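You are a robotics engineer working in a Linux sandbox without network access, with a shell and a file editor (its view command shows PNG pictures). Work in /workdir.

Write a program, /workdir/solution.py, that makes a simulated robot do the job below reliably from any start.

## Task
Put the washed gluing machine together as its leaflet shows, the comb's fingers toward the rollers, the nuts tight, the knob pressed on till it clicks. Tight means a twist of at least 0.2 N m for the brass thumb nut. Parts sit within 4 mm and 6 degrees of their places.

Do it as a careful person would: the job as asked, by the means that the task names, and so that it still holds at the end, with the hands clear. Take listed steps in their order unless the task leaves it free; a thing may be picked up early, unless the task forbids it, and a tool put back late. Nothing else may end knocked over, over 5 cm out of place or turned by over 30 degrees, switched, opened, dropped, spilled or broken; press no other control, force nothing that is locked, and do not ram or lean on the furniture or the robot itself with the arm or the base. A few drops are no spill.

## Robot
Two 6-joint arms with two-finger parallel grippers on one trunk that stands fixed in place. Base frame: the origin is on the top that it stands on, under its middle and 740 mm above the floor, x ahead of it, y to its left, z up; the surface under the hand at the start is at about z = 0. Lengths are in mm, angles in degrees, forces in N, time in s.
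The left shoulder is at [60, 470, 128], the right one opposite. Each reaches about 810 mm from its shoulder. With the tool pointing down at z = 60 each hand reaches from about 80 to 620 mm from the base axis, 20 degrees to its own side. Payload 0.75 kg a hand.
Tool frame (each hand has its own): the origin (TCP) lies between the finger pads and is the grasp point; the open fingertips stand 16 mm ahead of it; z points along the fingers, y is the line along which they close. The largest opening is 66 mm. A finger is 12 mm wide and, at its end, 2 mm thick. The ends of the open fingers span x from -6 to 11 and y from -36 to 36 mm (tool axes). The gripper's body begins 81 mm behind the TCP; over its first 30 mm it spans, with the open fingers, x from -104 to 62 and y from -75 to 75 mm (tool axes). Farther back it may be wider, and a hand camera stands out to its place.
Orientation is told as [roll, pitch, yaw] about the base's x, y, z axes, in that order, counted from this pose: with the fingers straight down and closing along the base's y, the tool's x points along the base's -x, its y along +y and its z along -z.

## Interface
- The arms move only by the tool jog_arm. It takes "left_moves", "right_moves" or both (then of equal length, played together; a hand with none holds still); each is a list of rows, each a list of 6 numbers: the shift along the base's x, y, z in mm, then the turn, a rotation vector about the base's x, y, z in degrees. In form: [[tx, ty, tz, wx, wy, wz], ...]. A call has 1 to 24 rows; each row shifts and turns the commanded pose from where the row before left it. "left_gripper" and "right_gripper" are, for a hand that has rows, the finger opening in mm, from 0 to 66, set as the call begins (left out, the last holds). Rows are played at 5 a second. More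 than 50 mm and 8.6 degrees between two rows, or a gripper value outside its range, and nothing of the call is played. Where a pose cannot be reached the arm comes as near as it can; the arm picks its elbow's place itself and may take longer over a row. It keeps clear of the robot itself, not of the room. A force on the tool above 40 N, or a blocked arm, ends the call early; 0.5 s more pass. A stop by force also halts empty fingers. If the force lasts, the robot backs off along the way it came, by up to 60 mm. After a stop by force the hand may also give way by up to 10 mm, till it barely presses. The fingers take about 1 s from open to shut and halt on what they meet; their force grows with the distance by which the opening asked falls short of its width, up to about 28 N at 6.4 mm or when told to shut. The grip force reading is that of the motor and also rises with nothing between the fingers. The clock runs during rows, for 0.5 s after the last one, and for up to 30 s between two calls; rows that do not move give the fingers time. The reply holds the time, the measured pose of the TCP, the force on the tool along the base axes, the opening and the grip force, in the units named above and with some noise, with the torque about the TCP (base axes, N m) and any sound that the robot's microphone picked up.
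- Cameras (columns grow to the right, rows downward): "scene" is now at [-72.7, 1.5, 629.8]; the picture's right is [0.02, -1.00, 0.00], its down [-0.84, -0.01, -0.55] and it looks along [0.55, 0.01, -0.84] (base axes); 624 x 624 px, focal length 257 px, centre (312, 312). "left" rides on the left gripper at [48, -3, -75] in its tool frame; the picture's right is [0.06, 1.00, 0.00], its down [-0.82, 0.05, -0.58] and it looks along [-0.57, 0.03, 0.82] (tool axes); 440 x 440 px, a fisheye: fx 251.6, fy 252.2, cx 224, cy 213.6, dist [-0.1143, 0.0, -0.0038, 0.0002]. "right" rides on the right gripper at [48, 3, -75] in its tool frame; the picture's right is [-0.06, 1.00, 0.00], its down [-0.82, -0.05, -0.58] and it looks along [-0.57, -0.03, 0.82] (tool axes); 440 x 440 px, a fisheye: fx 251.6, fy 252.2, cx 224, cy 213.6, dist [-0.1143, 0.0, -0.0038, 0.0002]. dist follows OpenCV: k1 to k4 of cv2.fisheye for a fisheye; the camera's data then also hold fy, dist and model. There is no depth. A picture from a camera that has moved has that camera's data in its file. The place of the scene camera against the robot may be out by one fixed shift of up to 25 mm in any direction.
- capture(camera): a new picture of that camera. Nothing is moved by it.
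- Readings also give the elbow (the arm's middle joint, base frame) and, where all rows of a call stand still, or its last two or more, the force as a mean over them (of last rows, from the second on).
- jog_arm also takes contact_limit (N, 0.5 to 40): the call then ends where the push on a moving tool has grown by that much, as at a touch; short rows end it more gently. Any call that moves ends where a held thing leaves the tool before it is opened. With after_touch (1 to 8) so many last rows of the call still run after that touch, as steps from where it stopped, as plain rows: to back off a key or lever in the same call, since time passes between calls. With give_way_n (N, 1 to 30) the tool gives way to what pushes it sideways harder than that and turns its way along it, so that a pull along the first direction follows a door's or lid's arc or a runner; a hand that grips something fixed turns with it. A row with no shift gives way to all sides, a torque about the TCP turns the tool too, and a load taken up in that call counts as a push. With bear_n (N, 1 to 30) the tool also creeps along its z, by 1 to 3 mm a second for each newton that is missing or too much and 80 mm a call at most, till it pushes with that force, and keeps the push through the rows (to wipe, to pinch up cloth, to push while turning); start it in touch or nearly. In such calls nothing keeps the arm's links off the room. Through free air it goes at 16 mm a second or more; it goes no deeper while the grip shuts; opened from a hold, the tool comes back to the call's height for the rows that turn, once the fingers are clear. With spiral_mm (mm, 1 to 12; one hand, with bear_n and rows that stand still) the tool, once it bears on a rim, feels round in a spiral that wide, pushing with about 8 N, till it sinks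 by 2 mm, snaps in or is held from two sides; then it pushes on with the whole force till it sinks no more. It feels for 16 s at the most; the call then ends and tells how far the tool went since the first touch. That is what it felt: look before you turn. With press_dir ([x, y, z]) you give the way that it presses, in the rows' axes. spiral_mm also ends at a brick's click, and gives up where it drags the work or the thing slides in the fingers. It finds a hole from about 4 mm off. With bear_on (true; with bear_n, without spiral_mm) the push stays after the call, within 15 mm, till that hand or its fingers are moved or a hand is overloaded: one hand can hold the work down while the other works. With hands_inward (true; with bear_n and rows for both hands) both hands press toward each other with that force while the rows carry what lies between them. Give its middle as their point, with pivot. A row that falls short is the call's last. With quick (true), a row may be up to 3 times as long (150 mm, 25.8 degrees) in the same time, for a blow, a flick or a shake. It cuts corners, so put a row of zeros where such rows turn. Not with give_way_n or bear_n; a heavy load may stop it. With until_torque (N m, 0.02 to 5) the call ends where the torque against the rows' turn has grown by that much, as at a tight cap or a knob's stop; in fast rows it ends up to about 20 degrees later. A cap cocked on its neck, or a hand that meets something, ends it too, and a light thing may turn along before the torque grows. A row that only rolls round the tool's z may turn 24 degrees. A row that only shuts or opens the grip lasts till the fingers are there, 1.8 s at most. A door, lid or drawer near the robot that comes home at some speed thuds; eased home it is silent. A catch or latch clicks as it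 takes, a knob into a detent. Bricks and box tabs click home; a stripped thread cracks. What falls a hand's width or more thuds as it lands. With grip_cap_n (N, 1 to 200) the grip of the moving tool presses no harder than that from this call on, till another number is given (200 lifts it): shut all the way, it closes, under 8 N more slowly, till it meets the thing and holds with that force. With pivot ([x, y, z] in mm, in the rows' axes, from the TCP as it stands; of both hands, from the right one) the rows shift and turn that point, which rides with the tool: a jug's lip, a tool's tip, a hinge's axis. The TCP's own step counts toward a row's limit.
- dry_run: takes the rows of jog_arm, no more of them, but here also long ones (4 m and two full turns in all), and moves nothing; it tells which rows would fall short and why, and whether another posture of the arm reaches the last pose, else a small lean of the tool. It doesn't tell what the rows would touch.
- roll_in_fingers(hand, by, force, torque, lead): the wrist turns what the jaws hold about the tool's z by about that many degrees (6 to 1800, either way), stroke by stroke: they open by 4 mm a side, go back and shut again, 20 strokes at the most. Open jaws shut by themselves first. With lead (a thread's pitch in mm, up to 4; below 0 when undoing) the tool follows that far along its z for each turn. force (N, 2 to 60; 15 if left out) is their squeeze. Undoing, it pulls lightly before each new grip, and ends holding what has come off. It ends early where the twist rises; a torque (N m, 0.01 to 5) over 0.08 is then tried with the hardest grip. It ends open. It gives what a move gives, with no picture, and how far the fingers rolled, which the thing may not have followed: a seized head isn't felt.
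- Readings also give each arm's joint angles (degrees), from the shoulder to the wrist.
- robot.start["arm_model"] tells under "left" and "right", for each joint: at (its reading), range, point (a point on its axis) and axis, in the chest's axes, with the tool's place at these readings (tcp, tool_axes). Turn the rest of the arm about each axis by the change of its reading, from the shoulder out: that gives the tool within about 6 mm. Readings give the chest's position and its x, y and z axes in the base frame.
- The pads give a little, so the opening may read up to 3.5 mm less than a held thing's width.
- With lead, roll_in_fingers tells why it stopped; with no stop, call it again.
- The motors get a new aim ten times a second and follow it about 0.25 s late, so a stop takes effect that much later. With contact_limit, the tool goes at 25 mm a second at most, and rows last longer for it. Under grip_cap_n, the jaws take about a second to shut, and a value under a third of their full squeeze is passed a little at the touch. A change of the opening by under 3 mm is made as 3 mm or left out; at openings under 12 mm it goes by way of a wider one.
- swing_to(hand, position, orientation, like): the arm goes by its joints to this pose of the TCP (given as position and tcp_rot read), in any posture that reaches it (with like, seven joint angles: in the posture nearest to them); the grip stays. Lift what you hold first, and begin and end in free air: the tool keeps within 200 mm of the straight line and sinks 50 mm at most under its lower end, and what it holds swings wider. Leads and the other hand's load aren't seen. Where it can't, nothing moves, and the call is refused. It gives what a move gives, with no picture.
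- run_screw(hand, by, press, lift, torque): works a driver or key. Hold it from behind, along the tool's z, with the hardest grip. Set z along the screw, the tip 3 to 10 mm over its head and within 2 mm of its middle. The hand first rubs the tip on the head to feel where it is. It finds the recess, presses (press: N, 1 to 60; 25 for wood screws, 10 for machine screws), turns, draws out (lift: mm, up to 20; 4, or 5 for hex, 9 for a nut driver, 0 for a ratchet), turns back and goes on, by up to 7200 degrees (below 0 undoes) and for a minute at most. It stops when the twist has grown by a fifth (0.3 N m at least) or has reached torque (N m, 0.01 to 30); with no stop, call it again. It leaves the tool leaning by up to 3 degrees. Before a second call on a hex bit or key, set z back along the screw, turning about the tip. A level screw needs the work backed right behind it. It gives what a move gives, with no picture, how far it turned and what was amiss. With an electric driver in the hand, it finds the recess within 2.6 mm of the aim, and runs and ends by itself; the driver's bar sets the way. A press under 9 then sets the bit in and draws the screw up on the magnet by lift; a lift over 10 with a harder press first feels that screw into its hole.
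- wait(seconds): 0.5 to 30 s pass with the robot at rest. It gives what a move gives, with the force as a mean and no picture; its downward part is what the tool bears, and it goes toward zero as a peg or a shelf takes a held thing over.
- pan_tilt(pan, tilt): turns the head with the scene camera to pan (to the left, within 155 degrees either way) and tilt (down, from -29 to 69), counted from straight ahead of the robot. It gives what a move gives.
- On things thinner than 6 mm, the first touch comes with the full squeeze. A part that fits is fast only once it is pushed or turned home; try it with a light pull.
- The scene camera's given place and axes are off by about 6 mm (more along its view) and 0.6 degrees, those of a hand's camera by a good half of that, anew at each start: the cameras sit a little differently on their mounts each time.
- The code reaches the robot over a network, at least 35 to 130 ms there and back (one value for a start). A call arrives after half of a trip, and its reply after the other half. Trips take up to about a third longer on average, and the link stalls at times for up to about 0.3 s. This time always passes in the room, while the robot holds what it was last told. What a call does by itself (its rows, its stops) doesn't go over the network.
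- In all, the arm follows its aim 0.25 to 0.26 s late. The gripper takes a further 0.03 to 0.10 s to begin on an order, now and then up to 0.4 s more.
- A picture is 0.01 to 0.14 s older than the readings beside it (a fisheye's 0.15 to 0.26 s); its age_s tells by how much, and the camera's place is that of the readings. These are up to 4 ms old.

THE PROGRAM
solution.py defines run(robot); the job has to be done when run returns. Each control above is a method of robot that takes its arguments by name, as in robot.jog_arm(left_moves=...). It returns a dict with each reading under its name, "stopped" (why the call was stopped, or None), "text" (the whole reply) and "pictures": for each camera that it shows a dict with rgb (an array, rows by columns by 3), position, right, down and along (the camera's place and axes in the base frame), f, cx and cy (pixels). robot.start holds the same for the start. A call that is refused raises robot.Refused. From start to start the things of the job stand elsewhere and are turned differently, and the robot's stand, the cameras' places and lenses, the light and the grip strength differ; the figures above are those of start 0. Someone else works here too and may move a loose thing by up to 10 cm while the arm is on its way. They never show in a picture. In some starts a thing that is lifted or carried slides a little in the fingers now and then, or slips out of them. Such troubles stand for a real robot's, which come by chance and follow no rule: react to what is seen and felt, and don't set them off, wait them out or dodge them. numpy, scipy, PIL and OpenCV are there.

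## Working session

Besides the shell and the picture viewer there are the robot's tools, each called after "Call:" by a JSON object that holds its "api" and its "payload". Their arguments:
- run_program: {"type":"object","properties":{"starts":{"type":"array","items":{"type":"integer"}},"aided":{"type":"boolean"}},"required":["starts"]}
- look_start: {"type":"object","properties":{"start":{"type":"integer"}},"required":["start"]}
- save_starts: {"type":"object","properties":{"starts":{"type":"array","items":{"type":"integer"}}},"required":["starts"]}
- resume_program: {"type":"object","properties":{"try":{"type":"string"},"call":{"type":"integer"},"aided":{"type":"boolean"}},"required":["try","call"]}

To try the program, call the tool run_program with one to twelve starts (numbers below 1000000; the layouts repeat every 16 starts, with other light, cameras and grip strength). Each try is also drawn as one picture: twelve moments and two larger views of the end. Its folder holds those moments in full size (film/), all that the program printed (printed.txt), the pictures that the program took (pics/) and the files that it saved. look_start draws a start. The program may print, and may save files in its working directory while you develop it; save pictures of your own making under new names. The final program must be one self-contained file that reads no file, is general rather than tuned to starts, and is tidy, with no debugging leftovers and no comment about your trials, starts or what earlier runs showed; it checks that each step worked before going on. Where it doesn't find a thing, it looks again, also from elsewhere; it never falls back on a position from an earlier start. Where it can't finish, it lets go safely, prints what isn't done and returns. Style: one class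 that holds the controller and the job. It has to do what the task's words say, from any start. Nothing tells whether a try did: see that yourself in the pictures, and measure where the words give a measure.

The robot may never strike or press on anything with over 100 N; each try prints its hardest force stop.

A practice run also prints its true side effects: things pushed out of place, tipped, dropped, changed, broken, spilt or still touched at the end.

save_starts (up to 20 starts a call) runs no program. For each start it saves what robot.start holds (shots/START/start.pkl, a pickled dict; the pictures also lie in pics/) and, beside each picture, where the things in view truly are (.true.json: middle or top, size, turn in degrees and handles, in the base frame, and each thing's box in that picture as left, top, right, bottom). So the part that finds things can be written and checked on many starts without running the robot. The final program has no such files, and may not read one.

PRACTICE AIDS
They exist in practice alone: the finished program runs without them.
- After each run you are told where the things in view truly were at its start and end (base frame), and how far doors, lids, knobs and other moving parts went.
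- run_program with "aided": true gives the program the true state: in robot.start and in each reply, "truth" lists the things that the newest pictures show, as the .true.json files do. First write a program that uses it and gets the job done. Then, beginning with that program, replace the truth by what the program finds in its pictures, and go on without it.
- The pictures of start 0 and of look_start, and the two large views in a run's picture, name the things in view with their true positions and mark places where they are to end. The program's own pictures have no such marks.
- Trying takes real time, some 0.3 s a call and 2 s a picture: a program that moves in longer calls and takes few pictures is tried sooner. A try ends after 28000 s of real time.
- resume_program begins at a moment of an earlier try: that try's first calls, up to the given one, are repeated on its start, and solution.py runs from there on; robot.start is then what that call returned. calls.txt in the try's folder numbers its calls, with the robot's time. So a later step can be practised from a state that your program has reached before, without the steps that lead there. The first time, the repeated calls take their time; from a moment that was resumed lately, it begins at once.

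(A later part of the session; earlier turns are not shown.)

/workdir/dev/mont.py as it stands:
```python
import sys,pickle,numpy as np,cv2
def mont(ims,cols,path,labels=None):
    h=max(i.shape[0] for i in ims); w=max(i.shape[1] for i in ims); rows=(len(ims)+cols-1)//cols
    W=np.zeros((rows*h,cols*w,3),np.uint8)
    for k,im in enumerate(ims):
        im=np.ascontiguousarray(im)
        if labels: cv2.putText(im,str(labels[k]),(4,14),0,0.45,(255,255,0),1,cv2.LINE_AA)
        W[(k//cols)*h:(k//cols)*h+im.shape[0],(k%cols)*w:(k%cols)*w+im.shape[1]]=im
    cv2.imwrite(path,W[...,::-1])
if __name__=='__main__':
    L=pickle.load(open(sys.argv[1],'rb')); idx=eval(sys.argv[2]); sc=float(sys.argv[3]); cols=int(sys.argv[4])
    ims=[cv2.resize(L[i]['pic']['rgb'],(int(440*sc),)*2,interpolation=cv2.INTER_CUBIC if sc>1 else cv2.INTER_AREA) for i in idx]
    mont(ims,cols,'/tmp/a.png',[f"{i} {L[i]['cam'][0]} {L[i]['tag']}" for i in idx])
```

```bash
cd /workdir; cat src/30_vision.py src/35_detect.py
```

```text
# ---------------------------------------------------------------------------------- pictures

MARGIN = 48  # the widest search in a picture, in pixels
BLANK, BURNT, MAT, YELLOW, WOOD, RED, BLACK, DIM, PALE = range(9)  # the tints that pixels are sorted by
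EVIDENCE = {"yellow": np.float32((0, 0.1, -1, 1, -0.2, -1, -0.3, -0.3, -0.1)),  # of each tint for a colour
            "pale": np.float32((0, 0.5, -1, -0.5, -0.7, -1, -0.5, 0.3, 1)),
            "mirror": np.float32((0, 0.9, -0.6, -0.5, -0.5, -1, -0.2, 0.3, 1)),
            "shaft": np.float32((0, 1, -1.5, -0.5, -1, -1, 1, 2, 2)),
            "blade": np.float32((0, 0.5, -2, 5, 0.5, -1, 0, 0, 0)),
            "black": np.float32((0, 0, -1, -1, -0.7, -0.7, 1, 0.7, -0.2))}


def make_view(picture, fingers=None, mat=None):
    """A picture with its lens, its camera's pose as given, and the maps that are read from it."""
    rgb = np.asarray(picture["rgb"], np.float32)
    u, _, v = np.linalg.svd(np.array([picture[k] for k in ("right", "down", "along")], float).T)
    view = Record(pose=rigid(u @ v, picture["position"]), bend=picture.get("dist"), rgb=rgb,
                  focal=np.array((picture["f"], picture.get("fy", picture["f"]))),
                  centre=np.array((picture["cx"], picture["cy"])) - 0.5,
                  image=cv2.GaussianBlur(16 * np.sqrt(rgb + 6), (0, 0), 0.6))
    view.free = np.zeros(rgb.shape[:2], bool)
    view.free[3:-3, 3:-3] = True
    if view.bend is not None:
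        rows, columns = np.indices(view.free.shape)
        view.free &= np.hypot(columns - view.centre[0], rows - view.centre[1]) < 231
    if fingers:
        view.free &= ~finger_mask(view, *fingers)
    paint(view, mat)
    return view


def paint(view, mat=None):
    """Sort the pixels by their colour beside that of the green mat, and map the edges by direction.

    The mat is the greenest thing in sight, or the one that is like the mat of an earlier view.
    """
    rgb = cv2.GaussianBlur(view.rgb, (0, 0), 0.7) + 12
    logs = np.log(rgb)
    lit = view.free & (rgb[..., 1] > 65) & (rgb.max(2) < 260)
    hues = cv2.blur(logs[..., ::2] - logs[..., 1:2], (5, 5))
    if mat is None:
        alike = lit & (hues[..., 0] < np.percentile(hues[lit, 0], 4) + 0.07)
    else:
        alike = lit & (norm(hues - (mat[::2] - mat[1])) < 0.08)
    view.mat = np.median(logs[alike], 0) if mat is None or alike.sum() > 4000 else mat
    logs -= view.mat
    warm, cool = logs[..., 0] - logs[..., 1], logs[..., 2] - logs[..., 1]
    view.tints = np.select(
        (~view.free,
         (cool < -0.14) & (cool < -0.72 * warm),
         (warm > 0.29) & (cool < -0.2 * warm),
         warm > 0.33,
         logs[..., 1] < -0.85,
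         warm + np.maximum(cool, 0) < 0.11,
         rgb.max(2) > 260,
         logs[..., 1] < -0.55),
        (BLANK, YELLOW, WOOD, RED, BLACK, MAT, BURNT, DIM), PALE)
    soft = cv2.GaussianBlur(view.image, (0, 0), 0.8)
    right, down = (cv2.Sobel(soft, cv2.CV_32F, *order, scale=1 / 8) for order in ((1, 0), (0, 1)))
    steps = np.array([norm(right * math.cos(t) + down * math.sin(t)) for t in np.arange(8) * np.pi / 8])
    steps = np.maximum(steps - np.roll(steps, 4, 0), 0)
    view.edges = steps / (steps + 6)


def pixels(view, points):
    """Where points in camera axes show."""
    if view.bend is None:
        return points[..., :2] / np.maximum(points[..., 2:], 1) * view.focal + view.centre
    radius = norm(points[..., :2]) + 1e-9
    angle = np.minimum(np.arctan2(radius, points[..., 2]), 1.45)
    bent = angle * np.polyval((*view.bend[::-1], 1), angle * angle)
    return points[..., :2] * (bent / radius)[..., None] * view.focal + view.centre


def project(view, points):
    return pixels(view, carry(inverse(view.pose), points))


def rays(view, places):
    """Unit directions, in camera axes, in which pixels look."""
    flat = (np.asarray(places, float) - view.centre) / view.focal
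    bent = norm(flat) + 1e-9
    angle = np.arctan(bent)
    for _ in range(0 if view.bend is None else 12):
        angle = np.minimum(bent / np.polyval((*view.bend[::-1], 1), angle * angle), 1.45)
    return np.concatenate((flat * (np.sin(angle) / bent)[..., None], np.cos(angle)[..., None]), -1)


def on_level(view, places, height):
    """World points at this height that the pixels show."""
    ray = rays(view, places) @ view.pose[:3, :3].T
    return view.pose[:3, 3] + ray * (height - view.pose[2, 3]) / np.minimum(ray[..., 2:], -0.05)


def sample(mask, places):
    """A picture-sized map at these pixels; zero outside the picture."""
    spots = np.rint(places).astype(int)
    within = ((spots >= 0) & (spots < mask.shape[::-1])).all(-1)
    return mask[spots[..., 1] * within, spots[..., 0] * within] * within


def fill(size, polygons, grow=0):
    mask = np.zeros(size, np.uint8)
    for polygon in polygons:
        cv2.fillConvexPoly(mask, cv2.convexHull(np.rint(polygon * 8).astype(np.int32)), 1, shift=3)
    return cv2.dilate(mask, disc(grow)) > 0


def disc(radius):
    return cv2.getStructuringElement(cv2.MORPH_ELLIPSE, (2 * radius + 1, 2 * radius + 1))


def silhouette(view, shape, place, grow=0):
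    seen = inverse(view.pose) @ place
    return fill(view.free.shape, [pixels(view, carry(seen, piece)) for piece in shape.pieces], grow)


def finger_mask(view, mount, gap):
    levels = (TIP[2], 5, -10, -25, -36, -44, -52, -62, -81)
    pieces = [np.vstack((finger_section(a, gap), finger_section(b, gap))) * (1, side, 1)
              for side in SIDES for a, b in zip(levels, levels[1:])]
    pieces += [np.array(list(itertools.product((-30, 10), (y, y + 20), (-81, -90))))
               for y in range(-80, 80, 20)]
    return fill(view.free.shape, [pixels(view, carry(inverse(mount), p)) for p in pieces], 2)


def edge_peaks(view, points, tangents, reach):
    """Search across model edges (camera axes) for steps in colour.

    Gives the steps' offsets in pixels and their signed sizes, how each offset changes when its
    point moves, and the edge's pixels per mm.
    """
    places = pixels(view, points)
    slopes = np.stack([pixels(view, points + 0.05 * axis) - places for axis in AXES], 2) / 0.05
    along = np.einsum("nij,nj->ni", slopes, tangents)
    scale = norm(along) + 1e-9
    along /= scale[:, None]
    normal = np.c_[-along[:, 1], along[:, 0]]
    offsets = np.arange(-reach - 1, reach + 1.01, 0.5)
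    spots = places[:, None] + offsets[:, None] * normal[:, None]
    profile = sum(cv2.remap(view.image, (spots + k * along[:, None]).astype(np.float32), None,
                            cv2.INTER_CUBIC, borderMode=cv2.BORDER_REPLICATE) for k in (-1, 0, 1)) / 3
    change = profile[:, 2:] - profile[:, :-2]
    size = norm(change)
    before, here, after = size[:, :-2], size[:, 1:-1], size[:, 2:]
    peak = (here > before) & (here >= after)
    found = offsets[2:-2] + 0.25 * (before - after) / np.minimum(before - 2 * here + after, -1e-6)
    return (found * peak, here * peak * np.sign(change.sum(2))[:, 1:-1],
            np.einsum("ni,nij->nj", normal, slopes), scale)


def solve_edges(found, strength, slopes, weight, stiffness, offset, reach):
    """The small pose change that lays edges on nearby steps, and what the steps tell about it."""
    step = np.zeros(6)
    for width in np.geomspace(0.6 * reach, max(0.2 * reach, 0.6), 6):
        share = strength * np.exp(-0.5 * ((found - (slopes @ step)[:, None]) / width) ** 2)
        total = share.sum(1)
        trust = weight * total / (total + 0.15) / max(width, 1) ** 2
        information = slopes.T @ (slopes * trust[:, None])
        pull = slopes.T @ (trust * (share * found).sum(1) / (total + 1e-9))
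        step = np.linalg.solve(information + stiffness, pull - stiffness @ offset)
    hits = (strength * np.exp(-0.5 * ((found - (slopes @ step)[:, None]) / 0.8) ** 2)).max(1)
    return step, information, hits


def in_sight(view, shape, place, others=()):
    """World points and tangents of those edges of a shape that the picture should show."""
    eye = carry(inverse(place), view.pose[:3, 3])
    points, tangents = outline(shape, eye)
    keep = sample(view.free, project(view, carry(place, points)))
    keep &= norm(np.cross(tangents, unit(points - eye))) > 0.25
    keep[keep] = ~hidden(shape, eye, points[keep])
    points, tangents = carry(place, points[keep]), tangents[keep] @ place[:3, :3].T
    for other, where in others:
        back = inverse(where)
        keep = ~hidden(other, carry(back, view.pose[:3, 3]), carry(back, points), 0)
        points, tangents = points[keep], tangents[keep]
    return points, tangents


def fit_edges(view, shape, guess, doubt, others=(), reaches=(6, 4, 2.5), start=None):
    """Refine a shape's world pose, given with this covariance, on the edges in the picture."""
    fit = Record(pose=guess if start is None else start, score=0, length=0)
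    stiffness, turn = np.linalg.inv(doubt), view.pose[:3, :3]
    for reach in reaches:
        points, tangents = in_sight(view, shape, fit.pose, others)
        if len(points) < 8:
            return Record(pose=guess, score=0, length=0)
        found, size, slopes, scale = edge_peaks(
            view, carry(inverse(view.pose), points), tangents @ turn, reach)
        slopes = slopes @ turn.T
        slopes = np.c_[slopes, np.radians(np.cross(points - fit.pose[:3, 3], slopes))]
        weight = np.minimum(scale * shape.step / 2.5, 1)
        step, fit.information, hits = solve_edges(
            found, size ** 2 / (size ** 2 + 64), slopes, weight / 2, stiffness,
            between(guess, fit.pose), reach)
        fit.pose, fit.length = moved(fit.pose, step), weight.sum()
        fit.score = hits @ weight / fit.length
    return fit


def fit_fingers(view, mount, gap):
    """The camera's true pose in the tool, from the outline of the open, empty fingers."""
    corners = ((8.67, 0, 15.2), (-0.96, 0, 15.2), (-20.4, 5.4, -38), (8.67, 2.1, 15.2), (16.9, 20.2, -26))
    a, b, c, d, e = np.array(corners) + (0, gap / 2, 0)
    points, tangents = map(np.vstack, zip(line(a, b, 1.2), line(b, c, 2), line(e, d, 1.6)))
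    points = np.vstack((points, points * (1, -1, 1)))
    tangents = np.vstack((tangents, tangents * (-1, 1, -1)))
    stiffness, tool = np.linalg.inv(spread((5, 5, 5, 0.1, 0.1, 0.1))), inverse(mount)
    for reach in (24, 14, 8, 4, 2.5):
        seen = carry(tool, points)
        found, size, slopes, _ = edge_peaks(view, seen, tangents @ tool[:3, :3].T, reach)
        size = np.maximum(size, 0)
        step, _, hits = solve_edges(
            found, size ** 2 / (size ** 2 + 225), np.c_[slopes, np.radians(np.cross(seen, slopes))],
            1, stiffness, between(np.eye(4), tool @ mount), reach)
        tool = twist(step) @ tool
    return inverse(tool), hits.mean()


def blobs(mask, least):
    """The connected patches of a mask that have at least so many pixels, largest first."""
    _, labels, stats, _ = cv2.connectedComponentsWithStats(mask.astype(np.uint8))
    areas = stats[1:, cv2.CC_STAT_AREA]
    return [labels == k + 1 for k in np.argsort(-areas) if areas[k] >= least]


def middle(mask):
    return np.argwhere(mask).mean(0)[::-1]


def edge_match(view, shape, place, radius, others=()):
    """How well a shape's edges lie on the picture's, for each shift of up to so many pixels."""
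    points, tangents = in_sight(view, shape, place, others)
    places = project(view, points)
    along = project(view, points + 0.1 * tangents) - places
    direction = np.rint(np.arctan2(along[:, 0], -along[:, 1]) * 8 / np.pi).astype(int) % 8
    if getattr(view, "padded", None) is None:
        view.padded = np.pad((view.edges - 0.25) * view.free, ((0, 0), (MARGIN, MARGIN), (MARGIN, MARGIN)))
    windows = np.lib.stride_tricks.sliding_window_view(view.padded, (2 * radius + 1,) * 2, (1, 2))
    columns, rows = np.rint(places).astype(int).T + MARGIN - radius
    weight = np.float32(np.minimum(norm(along) * 10 * shape.step, 2.5))
    return np.tensordot(weight, windows[direction, rows, columns], 1)


def best_shift(scores):
    row, column = np.unravel_index(scores.argmax(), scores.shape)
    return np.array((column, row)) - len(scores) // 2, scores[row, column]


def shifted(view, place, shift, level=False):
    """A pose moved so that it shows these pixels further on: round the camera, or on its level."""
    spot = project(view, place[:3, 3])
    if level:
        return rigid(place[:3, :3], on_level(view, spot + shift, place[2, 3]))
    turn = np.degrees(np.cross(rays(view, spot), rays(view, spot + shift)))
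    return view.pose @ twist(np.r_[0, 0, 0, turn]) @ inverse(view.pose) @ place


def find_frame(view, guess, doubt):
    """The frame's pose in this view when it is only roughly known."""
    starts = []
    for yaw, height in itertools.product(range(-9, 10, 3), (0, -12, 12)):
        start = lifted(guess @ pose(yaw=yaw), height)
        shift, score = best_shift(edge_match(view, FRAME, start, 45))
        starts.append((score, shifted(view, start, shift)))
    starts.sort(key=lambda pair: -pair[0])
    return max((fit_edges(view, FRAME, guess, doubt, (), (9, 6, 4, 2.5), start) for _, start in starts[:6]),
               key=lambda fit: fit.score)


# ---------------------------------------------------------------------------------- finding parts

def seeds(view, kind, centre, radius):
    """Places and headings where, seen from above, a patch has the colour and the size of a kind."""
    def box(image, size):
        return cv2.boxFilter(image, -1, tuple(int(side / cell) | 1 for side in size[::-1]),
                             normalize=False, borderType=cv2.BORDER_CONSTANT)

    cell, plan = 2, np.array(kind.plan)
    half = int((radius + plan.max() / 2) / cell) + 8
    rows, columns = (np.indices((2 * half + 1,) * 2) - half) * cell
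    points = np.stack((rows + centre[0], columns + centre[1], 0 * rows + kind.rests[0][2, 3]), -1)
    top = sample(EVIDENCE[kind.coats[0][0]][view.rest], project(view, points))
    best, heading = np.full(top.shape, -1.), np.zeros(top.shape)
    near, far = np.maximum(plan, 24) + 12, np.maximum(plan, 24) + 24
    inner, gap, outer = (box(np.ones((201, 201)), size)[100, 100] for size in (plan, near, far))
    for yaw in np.arange(0, 180, max(45 * plan.min() / plan.max(), 2)):
        turn = cv2.getRotationMatrix2D((half, half), -yaw, 1)
        turned = cv2.warpAffine(top, turn, top.shape)
        alike = np.maximum(turned, 0)
        score = box(turned, plan) / inner - (box(alike, far) - box(alike, near)) / (outer - gap)
        score = cv2.warpAffine(score, turn, top.shape, flags=cv2.INTER_LINEAR | cv2.WARP_INVERSE_MAP)
        heading[score > best] = yaw
        best = np.maximum(best, score)
    best[np.hypot(rows, columns) > radius] = -1
    found = []
    while best.max() > 0.2 and len(found) < kind.count + 3:
        peak = np.unravel_index(best.argmax(), best.shape)
        found.append((points[peak], heading[peak]))
        offsets = (points - points[peak]) @ spin(2, heading[peak])
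        best[(np.abs(offsets[..., :2]) < 0.3 * plan + 16).all(-1)] = -1
    return found


def tint_match(view, kind, place, radius):
    """How much a part's silhouette covers of its colours, for each shift of up to so many pixels."""
    seen, total = inverse(view.pose) @ place, 0
    for colour, pieces in kind.coats:
        pieces = [pixels(view, carry(seen, piece)) for piece in pieces]
        low, high = np.vstack(pieces).min(0).astype(int) - 1, np.vstack(pieces).max(0).astype(int) + 2
        mask = fill((high - low)[::-1], [piece - low for piece in pieces])
        tints = cv2.warpAffine(view.rest, np.c_[np.eye(2), radius - low], high - low + 2 * radius,
                               flags=cv2.INTER_NEAREST)
        total += cv2.matchTemplate(EVIDENCE[colour][tints], np.float32(mask), cv2.TM_CCORR)
    return total


def rest_doubt(kind, place, shift=4, turn=6):
    height, roll, pitch = kind.play
    return spread((shift, shift, height, roll, pitch, turn), spin(2, heading_of(place)))


def heading_of(place):
    x, y = place[:2, 1] if abs(place[2, 1]) < 0.7 else place[:2, 0]
    return math.degrees(math.atan2(-x, y))


def judge(view, kind, fit):
    """Rate a fitted part: its merit against rivals for the same pixels, and its quality by itself."""
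    fit.kind, fit.mask = kind, silhouette(view, kind.shape, fit.pose)
    scale = view.focal[0] / norm(fit.pose[:3, 3] - view.pose[:3, 3])
    near, far = (cv2.dilate(np.uint8(fit.mask), disc(int(k + k * scale))) > 0 for k in (2, 4))
    inner, ring = (EVIDENCE[kind.coats[0][0]][view.tints[mask & view.open]] for mask in (fit.mask, far & ~near))
    fit.shown = len(inner) / max(fit.mask.sum(), 1) * np.mean(sample(view.open | view.covered, project(view, carry(fit.pose, kind.cloud))))
    total = tint_match(view, kind, fit.pose, 0).item()
    fit.merit = (fit.score - 0.3) * fit.length + total / (4 + 4 * scale)
    fit.merit *= np.clip(1.25 + carry(fit.pose, kind.cloud)[:, 2].min() / 20, 0.5, 1)
    fit.inner, fit.ring = total / (len(inner) + 1), np.maximum(ring, 0).sum() / (len(ring) + 1)
    fit.quality = fit.score + min(fit.inner, 0.9) - fit.ring
    fit.scale = scale
    return fit


def match(view, kind, point, yaw, others):
    """The best fit of a kind of part near a seed."""
    radius = min(int(view.focal[0] / norm(point - view.pose[:3, 3]) * (5 + max(kind.plan) / 9)) + 2, MARGIN)
    swings = (0,) if kind.axis == 2 else range(0, 180, 15) if max(kind.plan) < 50 else (-3, 0, 3)
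    ends = (0,) if any(turn[2, 2] > 0.99 and turn[0, 0] < -0.99 for turn in kind.turns) else (0, 180)
    fits = []
    for rest, end in itertools.product(kind.rests, ends):
        starts = []
        for swing in swings:
            start = pose(*point[:2], yaw=yaw + swing + end) @ rest
            shift, score = best_shift(edge_match(view, kind.shape, start, radius, others)
                                      + tint_match(view, kind, start, radius) / 4)
            starts.append((score, shifted(view, start, shift, level=True)))
        for _, start in sorted(starts, key=lambda pair: -pair[0])[:1 + (len(starts) > 3)]:
            fit = fit_edges(view, kind.shape, start, rest_doubt(kind, start), others, (6, 4, 3, 2.5) if max(kind.plan) > 100 else (4, 3, 2.5))
            fits.append(judge(view, kind, fit))
    return max(fits, key=lambda fit: fit.merit)


def find_parts(view, kinds, centre, radius, others):
    """The parts of these kinds that a view shows round a place, apart from the things named."""
    view.covered = np.any([silhouette(view, shape, place, 2) for shape, place in others], 0)
    view.open = view.free & ~view.covered
    view.rest = np.uint8(view.tints * view.open)
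    fits = []
    for kind in kinds:
        fits += [match(view, kind, *seed, others) for seed in seeds(view, kind, centre, radius)]
    taken, found = np.zeros_like(view.free), []
    for fit in sorted(fits, key=lambda fit: -fit.merit):
        if fit.quality > 1 and fit.shown > 0.5 and (taken & fit.mask).sum() < 0.4 * fit.mask.sum():
            taken |= fit.mask
            found.append(fit)
    return found
```

```bash
cd /workdir; cat src/40_table.py src/45_plan.py
```

```text
# ---------------------------------------------------------------------------------- the table

MAP_CORNER, MAP_SIZE = np.array((-320, -900)), (1150, 1750)  # maps have one cell per mm
PARKED = {"left": pose(350, 440, 280) @ DOWN, "right": pose(340, -400, 280) @ DOWN}


def cells(points):
    """Map pixels (column, row) under world points."""
    return (points[..., :2] - MAP_CORNER)[..., ::-1]


def below(heights, points):
    rows, columns = np.clip(points[..., :2] - MAP_CORNER + 0.5, 0, np.subtract(MAP_SIZE, 1)).astype(int).T
    return heights[rows, columns].T


def stamp(heights, shape, place):
    """Raise a height map to the top of a shape."""
    for piece in shape.pieces:
        points = carry(place, piece)
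        low = np.maximum(cells(points).min(0).astype(int) - 1, 0)
        high = cells(points).max(0).astype(int) + 3
        patch = heights[low[1]:high[1], low[0]:high[0]]
        if patch.size:
            mask = fill(patch.shape, [cells(points) - low])
            patch[mask] = np.maximum(patch[mask], points[:, 2].max())


def wall_distance(unknown, bare, machine):
    """Map of the distance to what is tall: the leaflet, the walls, the mast and all that lies unseen."""
    own = np.zeros(MAP_SIZE, np.uint8)
    for foot, radius in [(shoulder, 135) for shoulder in SHOULDERS.values()] + [(np.zeros(2), 70), (machine[:3, 3], 170)]:
        cv2.circle(own, cells(foot).astype(int), radius, 1, -1)
    own[:-MAP_CORNER[0] + 40, -MAP_CORNER[1] - 520:-MAP_CORNER[1] + 520] = 1
    unknown = cv2.morphologyEx(np.uint8(unknown), cv2.MORPH_CLOSE, np.ones((61, 61)))
    unknown[bare | (own > 0)] = 0
    unknown = cv2.morphologyEx(unknown, cv2.MORPH_OPEN, np.ones((41, 41)))
    labels = cv2.connectedComponents(unknown)[1]
    tall = np.uint8(np.isin(labels, np.r_[labels[-1], labels[:, 0], labels[:, -1]]) & (unknown > 0))
    cv2.line(tall, cells(np.zeros(2)).astype(int), cells(np.array((-90, 0))).astype(int), 1, 50)
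    return sum(sign * cv2.distanceTransform(mask, cv2.DIST_L2, 5) for sign, mask in ((1, 1 - tall), (-1, tall)))


def on_table(points, walls):
    """Whether a part with these points can be one of ours: off the walls and off the robot's feet."""
    middle = points.mean(0)[:2]
    return bool(below(walls, middle) > 12 and middle[0] > -30 and norm(middle) > 55
                and all(norm(middle - foot[:2]) > 115 for foot in SHOULDERS.values()))


def room(hand, q, points, heights, walls):
    """How far an arm, and these points of its tool, keep from the heights, the walls and its foot."""
    elbow, wrist, tool = limbs(hand, q)
    corner = SHOULDERS[hand] + 300 * (spin(2, q[0]) @ spin(1, q[1] - 11.3))[:, 2]
    points = carry(tool, points)
    return min((points[:, 2] - below(heights, points)).min(), below(walls, points).min() - 10,
               below(walls, np.vstack((corner, np.linspace(elbow, wrist, 5)))).min() - 32,
               norm(points[:, :2] - SHOULDERS[hand][:2]).min() - 85)


# ---------------------------------------------------------------------------------- grasps

def holds(kind):
    """Every way to hold a kind of part: its pose in the tool, and its width there."""
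    if kind.holds is None:
        kind.holds = []
        for (point, closing, width), side in itertools.product(kind.grips, SIDES):
            points = hand_points(width + 6)
            for angle in range(0, 360, 9):
                along = twist(np.r_[0, 0, 0, closing * angle])[:3, :3] @ (X if closing[2] else -Z)
                axes = np.column_stack((np.cross(side * closing, along), side * closing, along))
                tool = rigid(axes, point - axes @ TIP)
                if not inside(kind.shape, carry(tool, points)).any():
                    kind.holds.append(Record(grasp=inverse(tool), width=width))
    return kind.holds


def backed(tool, distance):
    return tool @ pose(z=-distance)


def stance_cost(hand, tool, gap, terrain):
    """How poor a tool pose is for taking or leaving a part, with its way in; infinite if it is barred."""
    way = [joints(hand, backed(tool, distance)) for distance in (0, 6, 14, 26, 50)]
    if not all(map(in_range, way)):
        return np.inf
    points = hand_points(gap)
    cost = lean_cost(tool) + max(35 - way[0][2], 0) / 8
    for heights, penalty in ((terrain.wide, 1), (terrain.fair, 4), (terrain.tight, np.inf)):
        least = min(room(hand, q, points, heights, terrain.walls) for q in way)
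        if least > 1.5:
            return cost + max(5 - least, 0) / 2
        cost += penalty
    return cost


def lean_cost(tool):
    return (1 + tool[2, 2]) * 30 + tool[2, 1] ** 2 * 40


def best_stance(hand, places, hold, gap, terrain):
    """The cheapest of the tool poses that hold a part in one of these equal poses."""
    best = np.inf, None
    for tool in sorted((place @ inverse(hold.grasp) for place in places), key=lean_cost):
        if tool[2, 2] > -0.55 or lean_cost(tool) >= best[0]:
            break
        best = min(best, (stance_cost(hand, tool, gap, terrain), tool), key=lambda pair: pair[0])
    return best


def plan_move(hands, kind, start, goals, terrain):
    """The best way to carry a part from its pose to one of the goals without letting go."""
    starts = [start @ turn for turn in kind.turns]
    bounds = [sum(min(lean_cost(place @ inverse(hold.grasp)) for place in places) for places in (starts, goals))
              for hold in holds(kind)]
    best = Record(cost=np.inf)
    for k, hand in itertools.product(np.argsort(bounds), hands):
        if bounds[k] >= best.cost:
            break
        hold = holds(kind)[k]
        first, pick = best_stance(hand, starts, hold, min(hold.width + 12, 66), terrain)
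        if first < best.cost:
            second, place = best_stance(hand, goals, hold, hold.width + 5, terrain)
            if first + second < best.cost:
                best = Record(cost=first + second, hand=hand, hold=hold, pick=pick, place=place)
    return best if best.cost < np.inf else None


def nearest(kind, place, like):
    """Of the poses that leave a part just as it lies, the one turned most like another."""
    place = min((place @ turn for turn in kind.turns), key=lambda other: norm(between(other, like)[3:]))
    if kind.axis is not None:
        place = place @ rigid(spin(kind.axis, between(place, like)[3:] @ place[:3, kind.axis]))
    return place


def gap_between(kind, first, second):
    """The farthest that a point of a part moves from one pose to another."""
    return norm(carry(first, kind.cloud) - carry(second, kind.cloud)).max()
```

```bash
cd /workdir; cat src/50_control.py src/60_handle.py
```

```text
class Assembler:
    """The controller of both arms and the job that they do."""

    class Setback(Exception):
        """A step did not go as planned and has to be taken up again."""

    def __init__(self, robot):
        self.robot, self.reading = robot, robot.start
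        self.arms = [Record(hand=hand, span=slice(3 + 18 * k, 21 + 18 * k), held=None, grasp=None,
                            heading=np.zeros(6), trim=np.zeros(6), parked=False)
                     for k, hand in enumerate(("right", "left"))]
        # What is unknown: the frame's x, y and yaw, then for each arm its joints' offsets, their
        # give under weight and its camera's place.
        self.errors = np.zeros(39)
        self.doubt = np.diag(np.square(np.r_[25, 25, 3, np.tile(
            (1, 1, 1, 3, 3, 3.5, 0, .3, .3, .4, .4, 0, .5, .5, .9, .3, .3, .3), 2)]))
        self.loose, self.fitted = [], []
        self.seen, self.bare, self.pale, self.clutter = np.zeros((4, *MAP_SIZE), bool)
        self.walls = None
        for arm in self.arms:
            arm.aim = self.motors(arm)
            arm.given = inverse(forward(arm.hand, arm.aim)) @ make_view(robot.start["pictures"][arm.hand]).pose

    # ------------------------------------------------------------------ where the arms are

    def motors(self, arm):
        read = self.reading
        return joints(arm.hand, pose(*read[arm.hand + "_position"], *read[arm.hand + "_tcp_rot"]) @ DOWN)

    def angles(self, arm):
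        return flexed(self.motors(arm), self.errors[arm.span]) + arm.trim

    def tool(self, arm):
        return forward(arm.hand, self.angles(arm))

    def gap(self, arm):
        return self.reading[arm.hand + "_finger_gap"]

    def machine(self, errors=None):
        x, y, yaw = (self.errors if errors is None else errors)[:3]
        return pose(x, y, yaw=yaw)

    # ------------------------------------------------------------------ moving

    def play(self, arm, aims, gap=None, **options):
        """Send the arm's motors through these joint aims, one to a row."""
        tools = [forward(arm.hand, aim) for aim in (arm.aim, *aims)]
        rows = [between(a, b).tolist() for a, b in zip(tools, tools[1:])]
        if gap is not None:
            options[arm.hand + "_gripper"] = float(np.clip(gap, 0, 66))
        arm.parked = False
        for first in range(0, len(rows), 24):
            self.reading = self.robot.jog_arm(**{arm.hand + "_moves": rows[first:first + 24]}, **options)
            arm.aim = aims[:first + 24][-1]
            if self.reading["stopped"]:
                self.anchor(arm)
                raise self.Setback(f"the {arm.hand} arm stopped: {self.reading['stopped']}")

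    def anchor(self, arm):
        """After a stop the robot takes the measured pose for its command."""
        arm.aim, arm.heading = self.motors(arm), np.zeros(6)

    def follow(self, arm, path, pace=30, rest=1, **options):
        """Move through true joint angles at a pace in mm to a row, allowing for the friction."""
        path = np.array([self.angles(arm), *path])
        dense = np.vstack([np.linspace(a, b, 12) for a, b in zip(path, path[1:])])
        tools = [forward(arm.hand, q) for q in dense]
        steps = np.array([between(a, b) for a, b in zip(tools, tools[1:])])
        effort = np.maximum(norm(steps[:, :3]) / pace, norm(steps[:, 3:]) / 6.5)
        effort = np.r_[0, np.cumsum(np.maximum(effort, np.abs(np.diff(dense, axis=0)).max(1) / 9))]
        count = int(effort[-1]) + 1 + 2 * (effort[-1] > 1.5)
        speed = np.minimum(np.minimum(np.arange(count), np.arange(count)[::-1]) / 3 + 1 / 3, 1)
        aims, extreme, bias = [], path[0], arm.aim - path[0] - FRICTION * arm.heading
        for done in np.cumsum(speed) / speed.sum() * effort[-1]:
            q = np.array([np.interp(done, effort, column) for column in dense.T])
            going = ((q - extreme) * arm.heading > 0) | (np.abs(q - extreme) > 0.08)
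            arm.heading = np.where(going, np.sign(q - extreme), arm.heading)
            extreme = np.where(going, q, extreme)
            aims.append(q + bias + FRICTION * arm.heading)
        self.play(arm, aims + aims[-1:] * rest, **options)

    def glide(self, arm, goal, pace=12, **options):
        """Move the tool along a straight line."""
        start = self.tool(arm)
        step = between(start, goal)
        shares = np.linspace(0, 1, int(norm(step[:3]) / 15) + 2)[1:]
        self.follow(arm, [joints(arm.hand, moved(start, step * share)) for share in shares], pace, **options)

    def settle(self, arm, goal, within=1.2, tries=5):
        """Bring the tool to a pose in small steps, as soft joints stop short of it."""
        for _ in range(tries):
            miss = between(self.tool(arm), goal)
            if norm(miss[:3]) < within and norm(miss[3:]) < 1.2:
                break
            self.follow(arm, [joints(arm.hand, goal)], rest=0)

    def fingers(self, arm, gap, **options):
        self.play(arm, [arm.aim] * 2, gap, **options)

    # ------------------------------------------------------------------ keeping clear

    def standing(self):
        """Shapes and poses of the frame and of what has been fitted to it."""
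        return [(FRAME, self.machine())] + [(part.kind.shape, self.machine() @ part.seat) for part in self.fitted]

    def terrain(self, skip=None):
        """Height maps of all that stands on the table: with a tight, a fair and a wide margin."""
        heights = np.float32(14 * cv2.morphologyEx(np.uint8(self.clutter), cv2.MORPH_OPEN, np.ones((9, 9))))
        for shape, place in self.standing() + [(p.kind.shape, p.pose) for p in self.loose if p is not skip]:
            stamp(heights, shape, place)
        tight, fair, wide = (cv2.dilate(heights, disc(margin)) for margin in (2, 6, 12))
        return Record(tight=tight, fair=fair, wide=wide, walls=self.walls)

    def body(self, arm, gap=None):
        """Points of the gripper and of what it holds, in tool axes."""
        points = hand_points(self.gap(arm) if gap is None else gap)
        if arm.held:
            points = np.vstack((points, carry(arm.grasp, arm.held.cloud)))
        return points

    def travel(self, arm, goal, gap=None, alone=True):
        """Take the tool through free air to a pose, over whatever lies in between."""
        def raised(q, height, radii=(0, 600)):
            tool = forward(arm.hand, q)
            tool = lifted(tool, max(height - tool[2, 3], 0))
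            *out, up = tool[:3, 3] - HAND * tool[:3, 2] - SHOULDERS[arm.hand]
            radius = min(np.clip(norm(out), *radii), math.sqrt(max(598 ** 2 - up ** 2, 1)))
            tool[:2, 3] += np.array(out) * (radius / norm(out) - 1)
            return np.clip(joints(arm.hand, tool), *JOINT_RANGE)

        def rooms(path, heights):
            return np.array([room(arm.hand, q, points, heights, terrain.walls) for a, b in zip(path, path[1:])
                             for q in np.linspace(a, b, int(np.abs(b - a).max() / 1.5) + 2)])

        for other in self.arms:
            if alone and other is not arm:
                self.park(other)
        terrain, arm.trim = self.terrain(), np.zeros(6)
        points = np.vstack([self.body(arm, g) for g in {self.gap(arm), self.gap(arm) if gap is None else gap}])
        start, end = self.angles(arm), joints(arm.hand, goal)
        ends = [rooms((q, q), terrain.wide)[0] for q in (start, end)]
        best = np.inf, None
        for radii, height in itertools.product(((0, 600), (300, 460), (370, 370), (290, 290)), (0, 100, 160, 200, 260)):
            path = [start, raised(start, height), raised(start, height, radii),
                    raised(end, height, radii), raised(end, height), end]
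            lack = np.maximum(18 - rooms(path, terrain.wide), 0)
            best = min(best, (lack @ lack + height / 2, path), key=lambda pair: pair[0])
            if lack.max() <= max(18 - min(ends), 0) < 12:
                break
        margins = rooms(best[1], terrain.tight)
        if margins.min() < min(0, margins[0] - 3):
            raise self.Setback(f"no free way for the {arm.hand} arm")
        self.follow(arm, best[1][1:], 24 if arm.held else 34, rest=2, gap=gap)

    def park(self, arm):
        if not arm.parked:
            self.travel(arm, PARKED[arm.hand], alone=False)
            arm.parked = True

    # ------------------------------------------------------------------ looking

    def camera(self, arm, errors, motors):
        mount = arm.mount @ twist(errors[arm.span][12:])
        return forward(arm.hand, flexed(motors, errors[arm.span])) @ mount

    def look(self, arm, lost=False):
        """A hand camera's view.  Where the frame shows in it, it also teaches the calibration."""
        mount = arm.mount @ twist(self.errors[arm.span][12:])
        view = make_view(self.robot.capture(camera=arm.hand)["pictures"][arm.hand], (mount, self.gap(arm)), arm.mat)
        motors = joints(arm.hand, view.pose @ inverse(arm.given))
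        view.pose = self.camera(arm, self.errors, motors)
        view.hand = arm.hand
        view.motors = motors
        others = self.standing()[1:] + [(part.kind.shape, part.pose) for part in self.loose]
        if arm.held:
            others.append((arm.held.shape, view.pose @ inverse(mount) @ arm.grasp))

        def apparent(errors):
            return view.pose @ inverse(self.camera(arm, errors, motors)) @ self.machine(errors)

        machine = self.machine()
        slopes = np.zeros((6, len(self.errors)))
        for k in np.r_[0:3, arm.span]:
            slopes[:, k] = between(machine, apparent(self.errors + 0.01 * np.eye(len(self.errors))[k])) / 0.01
        jitter = slopes[:, arm.span][:, 12:] * (0.5, 0.5, 0.5, 0.12, 0.12, 0.12)
        doubt = slopes @ self.doubt @ slopes.T + jitter @ jitter.T
        fit = fit_edges(view, FRAME, machine, doubt, others, (9, 6, 4, 2.5))
        if lost and fit.score < 0.6:
            fit = find_frame(view, machine, doubt)
        view.fit = fit
        view.sees_frame = fit.length > 60 and fit.score > 0.45
        if view.sees_frame:
            gain = self.doubt @ slopes.T @ np.linalg.inv(doubt)
            left = np.linalg.inv(fit.information / 2 + np.linalg.inv(doubt))
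            self.errors = self.errors + gain @ between(machine, fit.pose)
            self.doubt = self.doubt - gain @ (doubt - left) @ gain.T
            view.pose = self.machine() @ inverse(fit.pose) @ view.pose
        view.tool = view.pose @ inverse(arm.mount @ twist(self.errors[arm.span][12:]))
        arm.trim = joints(arm.hand, view.tool) - flexed(motors, self.errors[arm.span])
        return view

    def look_at(self, arm, point, distance, yaw=0, pitch=0, lost=False):
        """View a point from about this distance, with the hand turned as nearly so as can be."""
        terrain, points = self.terrain(), self.body(arm, 66)
        sight = arm.mount[:3, 3] + distance * spin(1, -13)[:, 2]
        out = point - SHOULDERS[arm.hand]
        lean = np.r_[unit(out[:2]) @ spin(2, -90)[:2, :2].T, 0]
        for tilt, turn in sorted(itertools.product((0, 12, 24, 36, 48, -12, -24, -36), range(-180, 180, 30)),
                                 key=lambda pair: abs(pair[0]) + abs(pair[1]) / 3):
            tool = twist(np.r_[0, 0, 0, lean * tilt]) @ pose(pitch=pitch, yaw=yaw + turn) @ DOWN
            tool[:3, 3] = point - tool[:3, :3] @ sight
            q = joints(arm.hand, tool)
            if in_range(q) and room(arm.hand, q, points, terrain.wide, terrain.walls) > 20:
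                self.travel(arm, tool, 66)
                return self.look(arm, lost)
        return None

    def chart(self, view, parts=None):
        """Note where a view shows the bare table, walls, and things other than these parts."""
        rows, columns = np.indices(np.array(MAP_SIZE) // 2) * 2 + 0.5
        points = np.stack((rows + MAP_CORNER[0], columns + MAP_CORNER[1], 0 * rows), -1)
        places, slant = project(view, points), norm(points - view.pose[:3, 3]) / view.pose[2, 3]

        def charted(mask, most=2.2):
            return np.kron(sample(mask, places) & (slant < most), np.ones((2, 2), bool))

        green = np.any([view.free & False] + blobs(view.tints == MAT, 400), 0)
        self.seen |= charted(view.tints > BURNT)
        self.bare |= charted(green)
        self.pale |= charted(np.isin(view.tints, (PALE, DIM)))
        self.walls = wall_distance(self.pale & ~self.bare | ~self.seen, self.bare, self.machine())
        if parts is not None:
            known = np.any([silhouette(view, shape, place, 4) for shape, place in self.standing() + parts], 0)
            self.clutter &= ~charted(view.tints == MAT)
            self.clutter |= charted((view.tints > MAT) & ~known, 1.25)

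    def scan(self, view, centre, radius, kinds=KINDS):
        """Bring the list of loose parts up to date round a place.  Gives what this view shows there."""
        def rank(part):
            return (part.quality - 0.7) * part.shown * math.sqrt(part.scale)

        middle_y = self.machine()[1, 3]
        fits = [fit for fit in find_parts(view, kinds, centre, radius, self.standing())
                if on_table(carry(fit.pose, fit.kind.cloud), self.walls) and fit.pose[1, 3] < middle_y + 440]
        news = list(fits)
        for part in list(self.loose):
            now = judge(view, part.kind, Record(pose=part.pose, score=0, length=0))
            rivals = [fit for fit in news if (fit.mask & now.mask).sum() > 0.4 * min(fit.mask.sum(), now.mask.sum())
                      or fit.kind is part.kind and norm(between(fit.pose, part.pose)[:3]) < 0.5 * min(fit.kind.plan) + 10]
            gone = now.shown > 0.7 and now.inner < -0.35 and norm(part.pose[:2, 3] - centre[:2]) < radius
            if gone or any(rank(fit) > 0.8 * rank(part) for fit in rivals):
                self.loose = [other for other in self.loose if other is not part]
            else:
                news = [fit for fit in news if not any(fit is rival for rival in rivals)]
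        self.loose += news
        self.chart(view, [(part.kind.shape, part.pose) for part in self.loose + fits])
        return fits

    def survey(self, distance=290, yaw=0, kinds=KINDS):
        """Look the table over for loose parts."""
        middle_y = self.machine()[1, 3]
        spots = np.stack(np.meshgrid(np.arange(0, 640, 30), np.arange(-600, middle_y + 420, 30), 10.), -1).reshape(-1, 3)
        inward = np.abs(carry(inverse(self.machine()), spots)[:, :2]) - (60, 110)
        spots = spots[[on_table(spot[None], self.walls) for spot in spots] & (inward > 0).any(1)]
        for arm in self.arms[::-1]:
            while True:
                mine = spots[(spots[:, 1] > middle_y + 60) == (arm.hand == "left")]
                crowd = (np.abs(mine[:, None] - spots) < (0.3 * distance, 0.5 * distance, 1)).all(2).sum(1)
                if not len(mine) or crowd.max() < 3:
                    break
                point = mine[crowd.argmax()]
                view = self.look_at(arm, point, distance, yaw)
                done = norm(spots - point) < 50
                if view:
                    self.scan(view, point, 0.75 * distance, kinds)
                    clear = cv2.erode(np.uint8(view.free), disc(18)) & view.open
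                    done |= (norm(spots - point) < 0.7 * distance) & (sample(clear, project(view, spots)) > 0)
                spots = spots[~done]

    def get_bearings(self):
        """Find the frame and the free table, and calibrate both arms on the frame."""
        view = make_view(self.robot.start["pictures"]["scene"])
        red = blobs(cv2.dilate(np.uint8(view.tints == RED), disc(2)), 500)[0]
        fit = find_frame(view, pose(*on_level(view, middle(red), 25)[:2]), spread((20, 20, 20, 1.5, 1.5, 6)))
        self.errors[:2] = fit.pose[:2, 3]
        view.pose = self.machine() @ inverse(fit.pose) @ view.pose
        self.chart(view)
        for arm in self.arms:
            view = make_view(self.robot.start["pictures"][arm.hand])
            arm.mat, arm.mount = view.mat, fit_fingers(view, arm.given, self.gap(arm))[0]
        for arm in self.arms:
            side = 1 if arm.hand == "left" else -1
            for k, (distance, yaw, pitch, y) in enumerate(
                    ((320, 0, 0, 30), (300, -70, -15, 20), (250, 30, 0, 80), (330, -60, -35, 0))):
                view = self.look_at(arm, carry(self.machine(), np.array((0, side * y, 20))), distance,
                                    side * yaw, pitch, lost=True)
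                if view:
                    self.chart(view)

    # ------------------------------------------------------------------ taking parts

    def take(self, part, plan):
        """Pick a part up as planned, after a close look at where it lies now."""
        kind, grasp, width = part.kind, plan.hold.grasp, plan.hold.width
        arm = next(arm for arm in self.arms if arm.hand == plan.hand)
        self.travel(arm, backed(plan.pick, 50), min(width + 12, 66))
        view, place = self.look(arm), plan.pick @ grasp
        fits = [fit for fit in self.scan(view, place[:3, 3], 70) if fit.kind is kind]
        self.note('scan', [(f.quality, f.score, between(place, nearest(kind, f.pose, place))) for f in fits])
        places = [nearest(kind, fit.pose, place) for fit in fits]
        places = [other for other in places if gap_between(kind, place, other) < 16]
        if not places:
            raise self.Setback(f"the {kind.name} does not lie where it was seen")
        place = places[0]
        for distance in (15, 0):
            fit = fit_edges(view, kind.shape, place, spread((3, 3, 3, 0.7, 0.7, 4)), self.standing())
            self.note('refit', fit.score, between(place, fit.pose))
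            if fit.score < 0.35:
                raise self.Setback(f"the {kind.name} is not clear to see")
            place = nearest(kind, fit.pose, place)
            goal = backed(place @ inverse(grasp), distance)
            self.glide(arm, goal)
            self.settle(arm, goal)
            if distance:
                view = self.look(arm)
        arm.grasp = inverse(self.tool(arm)) @ place
        self.note('miss', between(arm.grasp, grasp))
        self.fingers(arm, 0)
        self.note('gap', self.gap(arm))
        if not width - 4.5 < self.gap(arm) < width + 2:
            raise self.Setback(f"the fingers did not close on the {kind.name}")
        self.loose = [other for other in self.loose if other.kind is not kind
                      or norm(other.pose[:3, 3] - place[:3, 3]) > 20]
        arm.held, arm.grasp = kind, rigid(grasp[:3, :3], (arm.grasp[0, 3], grasp[1, 3], arm.grasp[2, 3]))
        self.glide(arm, lifted(self.tool(arm), 45))
        self.watch(arm)
        return arm

    def watch(self, arm):
        """Look, and find how the part sits in the fingers."""
        view = self.look(arm)
        guess = view.tool @ arm.grasp
        doubt = spread((2, 0.8, 2, 1, 4, 1), view.tool[:3, :3])
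        fit = fit_edges(view, arm.held.shape, guess, doubt)
        grasp = inverse(view.tool) @ fit.pose
        self.note('hold %.2f %d' % (fit.score, fit.length), between(arm.grasp, grasp), 'frame %.2f %d' % (view.fit.score, view.fit.length))
        arm.grasp = grasp
        return view
```

```bash
cd /workdir; cat dev/harness.py dev/e_ins.py dev/lib.py dev/v.py
```

```text
# ======================= dev harness =======================
import pickle, time, os, sys
np.set_printoptions(precision=2,suppress=True,linewidth=170,floatmode='fixed')
cv2.setNumThreads(0)
def guarded(robot,body):
    import traceback
    a=Dev(robot)
    try: body(a)
    except Exception as e:
        a.say('EXC',repr(e)[:300],[f'{f.name}:{f.lineno}' for f in traceback.extract_tb(e.__traceback__)][2:])
    finally: a.save()
class Dev(Assembler):
    def __init__(s,robot):
        s.log=[]; s.tag=''; s.t0=time.process_time()
        class R:
            start=robot.start; n=0
            def __getattr__(r,name):
                f=getattr(robot,name)
                def g(**kw):
                    out=f(**kw); r.n+=1
                    if name=='capture': s.pic=out['pictures'][kw['camera']]
                    return out
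                return g
        super().__init__(R())
    def say(s,*a): print(f'[{s.robot.n} {s.reading["time_s"]:.0f}s cpu{time.process_time()-s.t0:.0f}]',*a,flush=True)
    def look(s,arm,*a,**k):
        v=super().look(arm,*a,**k)
        with open('pics.pkl','ab') as f: pickle.dump(s.pic,f)
        s.log.append(dict(pose=v.pose,free=np.packbits(v.free),hand=arm.hand,tool=v.tool,gap=s.gap(arm),motors=v.motors,machine=s.machine(),tag=s.tag,n=s.robot.n,
            things=[(t.kind.name,t.pose.copy()) for t in s.loose],fitted=[(t.kind.name,t.seat) for t in s.fitted],held=(arm.held.name,arm.grasp.copy()) if arm.held else None,fit=(v.fit.score,v.fit.length)))
        if s.verbose: s.say('look',len(s.log)-1,arm.hand,'frame %.2f %d'%(v.fit.score,v.fit.length),'trim',arm.trim)
        return v
    verbose=False
    def scan(s,v,c,r,*a):
        F=super().scan(v,c,r,*a); s.log[-1].update(centre=c,radius=r,found=[(f.kind.name,f.pose.copy(),f.quality) for f in F]); return F
    def census(s): return ' '.join('%s%s(%.0f,%.0f,%.1f)'%(t.kind.name[:3],'v' if t.pose[2,2]<-.5 else '',*t.pose[:2,3],t.quality) for t in sorted(s.loose,key=lambda t:t.kind.name))
    def count(s): return ' '.join('%s:%d'%(k.name[:4],n) for k in KINDS for n in [sum(t.kind is k for t in s.loose)] if n!=k.count) or 'complete'
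    def save(s): pickle.dump(dict(log=s.log,errors=s.errors,doubt=s.doubt,bare=np.packbits(s.bare),pale=np.packbits(s.pale),seen=np.packbits(s.seen),clutter=np.packbits(s.clutter),loose=[(t.kind.name,t.pose,t.quality,t.scale,t.shown) for t in s.loose],mounts=[getattr(a,'mount',None) for a in s.arms]),open('log.pkl','wb'))
    quiet=False
    def note(s,*a):
        with open('notes.txt','a') as f: print(f'[{s.robot.n} {s.reading["time_s"]:.0f}s L{len(s.log)-1}]',*[round(float(x),2) if isinstance(x,(float,np.floating)) else x for x in a],file=f)
    STATE=('errors','doubt','loose','fitted','seen','bare','pale','clutter','arms')
    def dump(s,path):
        class P(pickle.Pickler):
            def persistent_id(p,o): return o.name if any(o is k for k in KINDS) else None
        for t in s.loose: t.mask=None
        d={k:getattr(s,k) for k in s.STATE}
        for k in ('seen','bare','pale','clutter'): d[k]=np.packbits(d[k])
        with open(path,'wb') as f: P(f).dump(d)
    def restore(s,path,arms=False):
        class U(pickle.Unpickler):
            def persistent_load(p,n): return next(k for k in KINDS if k.name==n)
        d=U(open(path,'rb')).load()
        for k in ('seen','bare','pale','clutter'): d[k]=np.unpackbits(d[k])[:MAP_SIZE[0]*MAP_SIZE[1]].reshape(MAP_SIZE)>0
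        for new,old in zip(s.arms,d.pop('arms')):
            for k in (old.__dict__ if arms else ('mount','mat','given')): setattr(new,k,getattr(old,k))
        s.__dict__.update(d); s.walls=wall_distance(s.pale&~s.bare|~s.seen,s.bare,s.machine())
    def prepare(s):
        S=os.getcwd().split('start')[-1]; path=f'/workdir/cache/{S}.pkl'
        if os.path.exists(path): s.restore(path)
        else:
            s.get_bearings(); s.survey(); s.dump(path)
    def watch(s,arm,*a):
        v=super().watch(arm,*a); s.log[-1]['grasp']=arm.grasp; return v
def body(a):
    a.prepare(); rng=np.random.default_rng(1)
    seat=pose(0,-100,42.3); goals=[a.machine()@seat@t for t in BEARING.turns]
    opts=[(plan_move(('right',),BEARING,t.pose,goals,a.terrain(t)),t) for t in a.loose if t.kind is BEARING]
    plan,part=min((o for o in opts if o[0]),key=lambda o:o[0].cost)
    arm=a.take(part,plan)
    seat=inverse(a.machine())@plan.place@plan.hold.grasp
    target=lambda h,off=(0,0): moved(a.machine()@seat,np.r_[off,h,0,0,0])@inverse(arm.grasp)
    err=lambda h: between(lifted(a.machine()@seat,h),a.tool(arm)@arm.grasp)
    E=75.3
    a.travel(arm,target(E+35)); a.watch(arm)
    res=[]
    for k in range(8):
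        off=np.zeros(2) if k<4 else rng.uniform(-1.5,1.5,2)
        a.glide(arm,target(E+5,off)); a.watch(arm)
        a.settle(arm,target(E+5,off),0.6); a.watch(arm); e0=err(E)
        aim0,q0=arm.aim.copy(),a.angles(arm)
        a.follow(arm,[joints(arm.hand,target(E-7,off))],4); e1=err(E)
        a.note('TRY',k,off,'before',e0,'after',e1,a.reading['right_contact_force'])
        r='in' if e1[2]<-3 else 'blk'
        if r=='blk':
            base=arm.aim.copy(); T=a.tool(arm); qa=joints(arm.hand,T)
            for rad in (1.2,2.0,3.0):
                qs=[joints(arm.hand,moved(T,np.r_[rad*np.cos(t),rad*np.sin(t),0,0,0,0]))-qa for t in np.arange(12)*np.pi/3]+[np.zeros(6)]
                a.play(arm,[base+q+FRICTION*np.tanh(q/0.05)*(1,0,1,1,1,0) for q in qs]); e1=err(E)
                a.note(' wiggle',rad,e1,a.reading['right_contact_force'])
                if e1[2]<-3: r='w%.1f'%rad; break
        res.append(r); a.watch(arm)
        a.glide(arm,target(E+12))
    a.say(res)
def run(robot): guarded(robot,body)
"""dev: load the sources as one module namespace"""
import glob, sys, pickle, types
def source(): return ''.join(open(f).read() for f in sorted(glob.glob('/workdir/src/[0-9]*.py')))
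open('/workdir/dev/core.py','w').write(source())
sys.path.insert(0,'/workdir/dev')
from core import *
from mont import mont
np.set_printoptions(precision=2,suppress=True,linewidth=170,floatmode='fixed')
def show(view,items=(),sc=2,gamma=0.75,mask=None,others=()):
    rgb=view.rgb.copy()
    if mask is not None: rgb[~mask]=rgb[~mask]*0.6+np.array([0,0,70])
    im=cv2.resize((255*(rgb/255.)**gamma).clip(0,255).astype(np.uint8),None,fx=sc,fy=sc,interpolation=cv2.INTER_CUBIC)
    items=list(items)
    for k,(sh,T) in enumerate(items):
        P,_=in_sight(view,sh,T,items[:k]+items[k+1:]+list(others))
        for u,v in ((project(view,P)+.5)*sc-.5).round().astype(int):
            if 0<=v<im.shape[0]-1 and 0<=u<im.shape[1]-1: im[v:v+1+(sc>2.4),u:u+1+(sc>2.4)]=[(0,255,255),(0,0,255),(255,0,255),(255,0,0)][k%4]
    return im
def read_pose(r,h): 
    return pose(*r[h+'_position'],*r[h+'_tcp_rot'])@DOWN
def load(run):
    D=pickle.load(open(f'/workdir/runs/{run}/log.pkl','rb'))
    if D['log'] and 'pic' not in D['log'][0]:
        f=open(f'/workdir/runs/{run}/pics.pkl','rb')
        for l in D['log']: l['pic']=pickle.load(f)
    return D
def view_of(l):
    v=make_view(l['pic']); v.pose=l['pose']; v.free=np.unpackbits(l['free'])[:v.free.size].reshape(v.free.shape)>0; v.tool=l['tool']; paint(v); return v
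PAL=np.array([(0,0,160),(0,200,255),(0,130,0),(255,220,0),(170,110,50),(255,0,0),(0,0,0),(100,100,130),(240,240,240)],np.uint8)
KIND={k.name:k for k in KINDS}
"""v.py run 'idx list' [scale cols crop]: looks with overlays"""
from lib import *
run=sys.argv[1]; D=load(run); idx=eval(sys.argv[2]); sc=float(sys.argv[3]) if len(sys.argv)>3 else 1.5; cols=int(sys.argv[4]) if len(sys.argv)>4 else 3
crop=eval(sys.argv[5]) if len(sys.argv)>5 else (0,330,0,440); plain=len(sys.argv)>6
ims=[]
for i in idx:
    l=D['log'][i]; v=view_of(l); items=[]
    if l['held']: items.append((KIND[l['held'][0]].shape,l['tool']@l.get('grasp',l['held'][1])))
    items+=[(FRAME,l['machine'])]+[(KIND[n].shape,l['machine']@T) for n,T in l.get('fitted',[])]
    items+=[(KIND[n].shape,T) for n,T,q in l.get('found',[])]
    im=show(v,[] if plain else items,sc); r0,r1,c0,c1=[int(c*sc) for c in crop]; ims.append(im[r0:r1,c0:c1])
mont(ims,cols,'/tmp/a.png',[f"{i} {D['log'][i]['tag']}" for i in idx])
```

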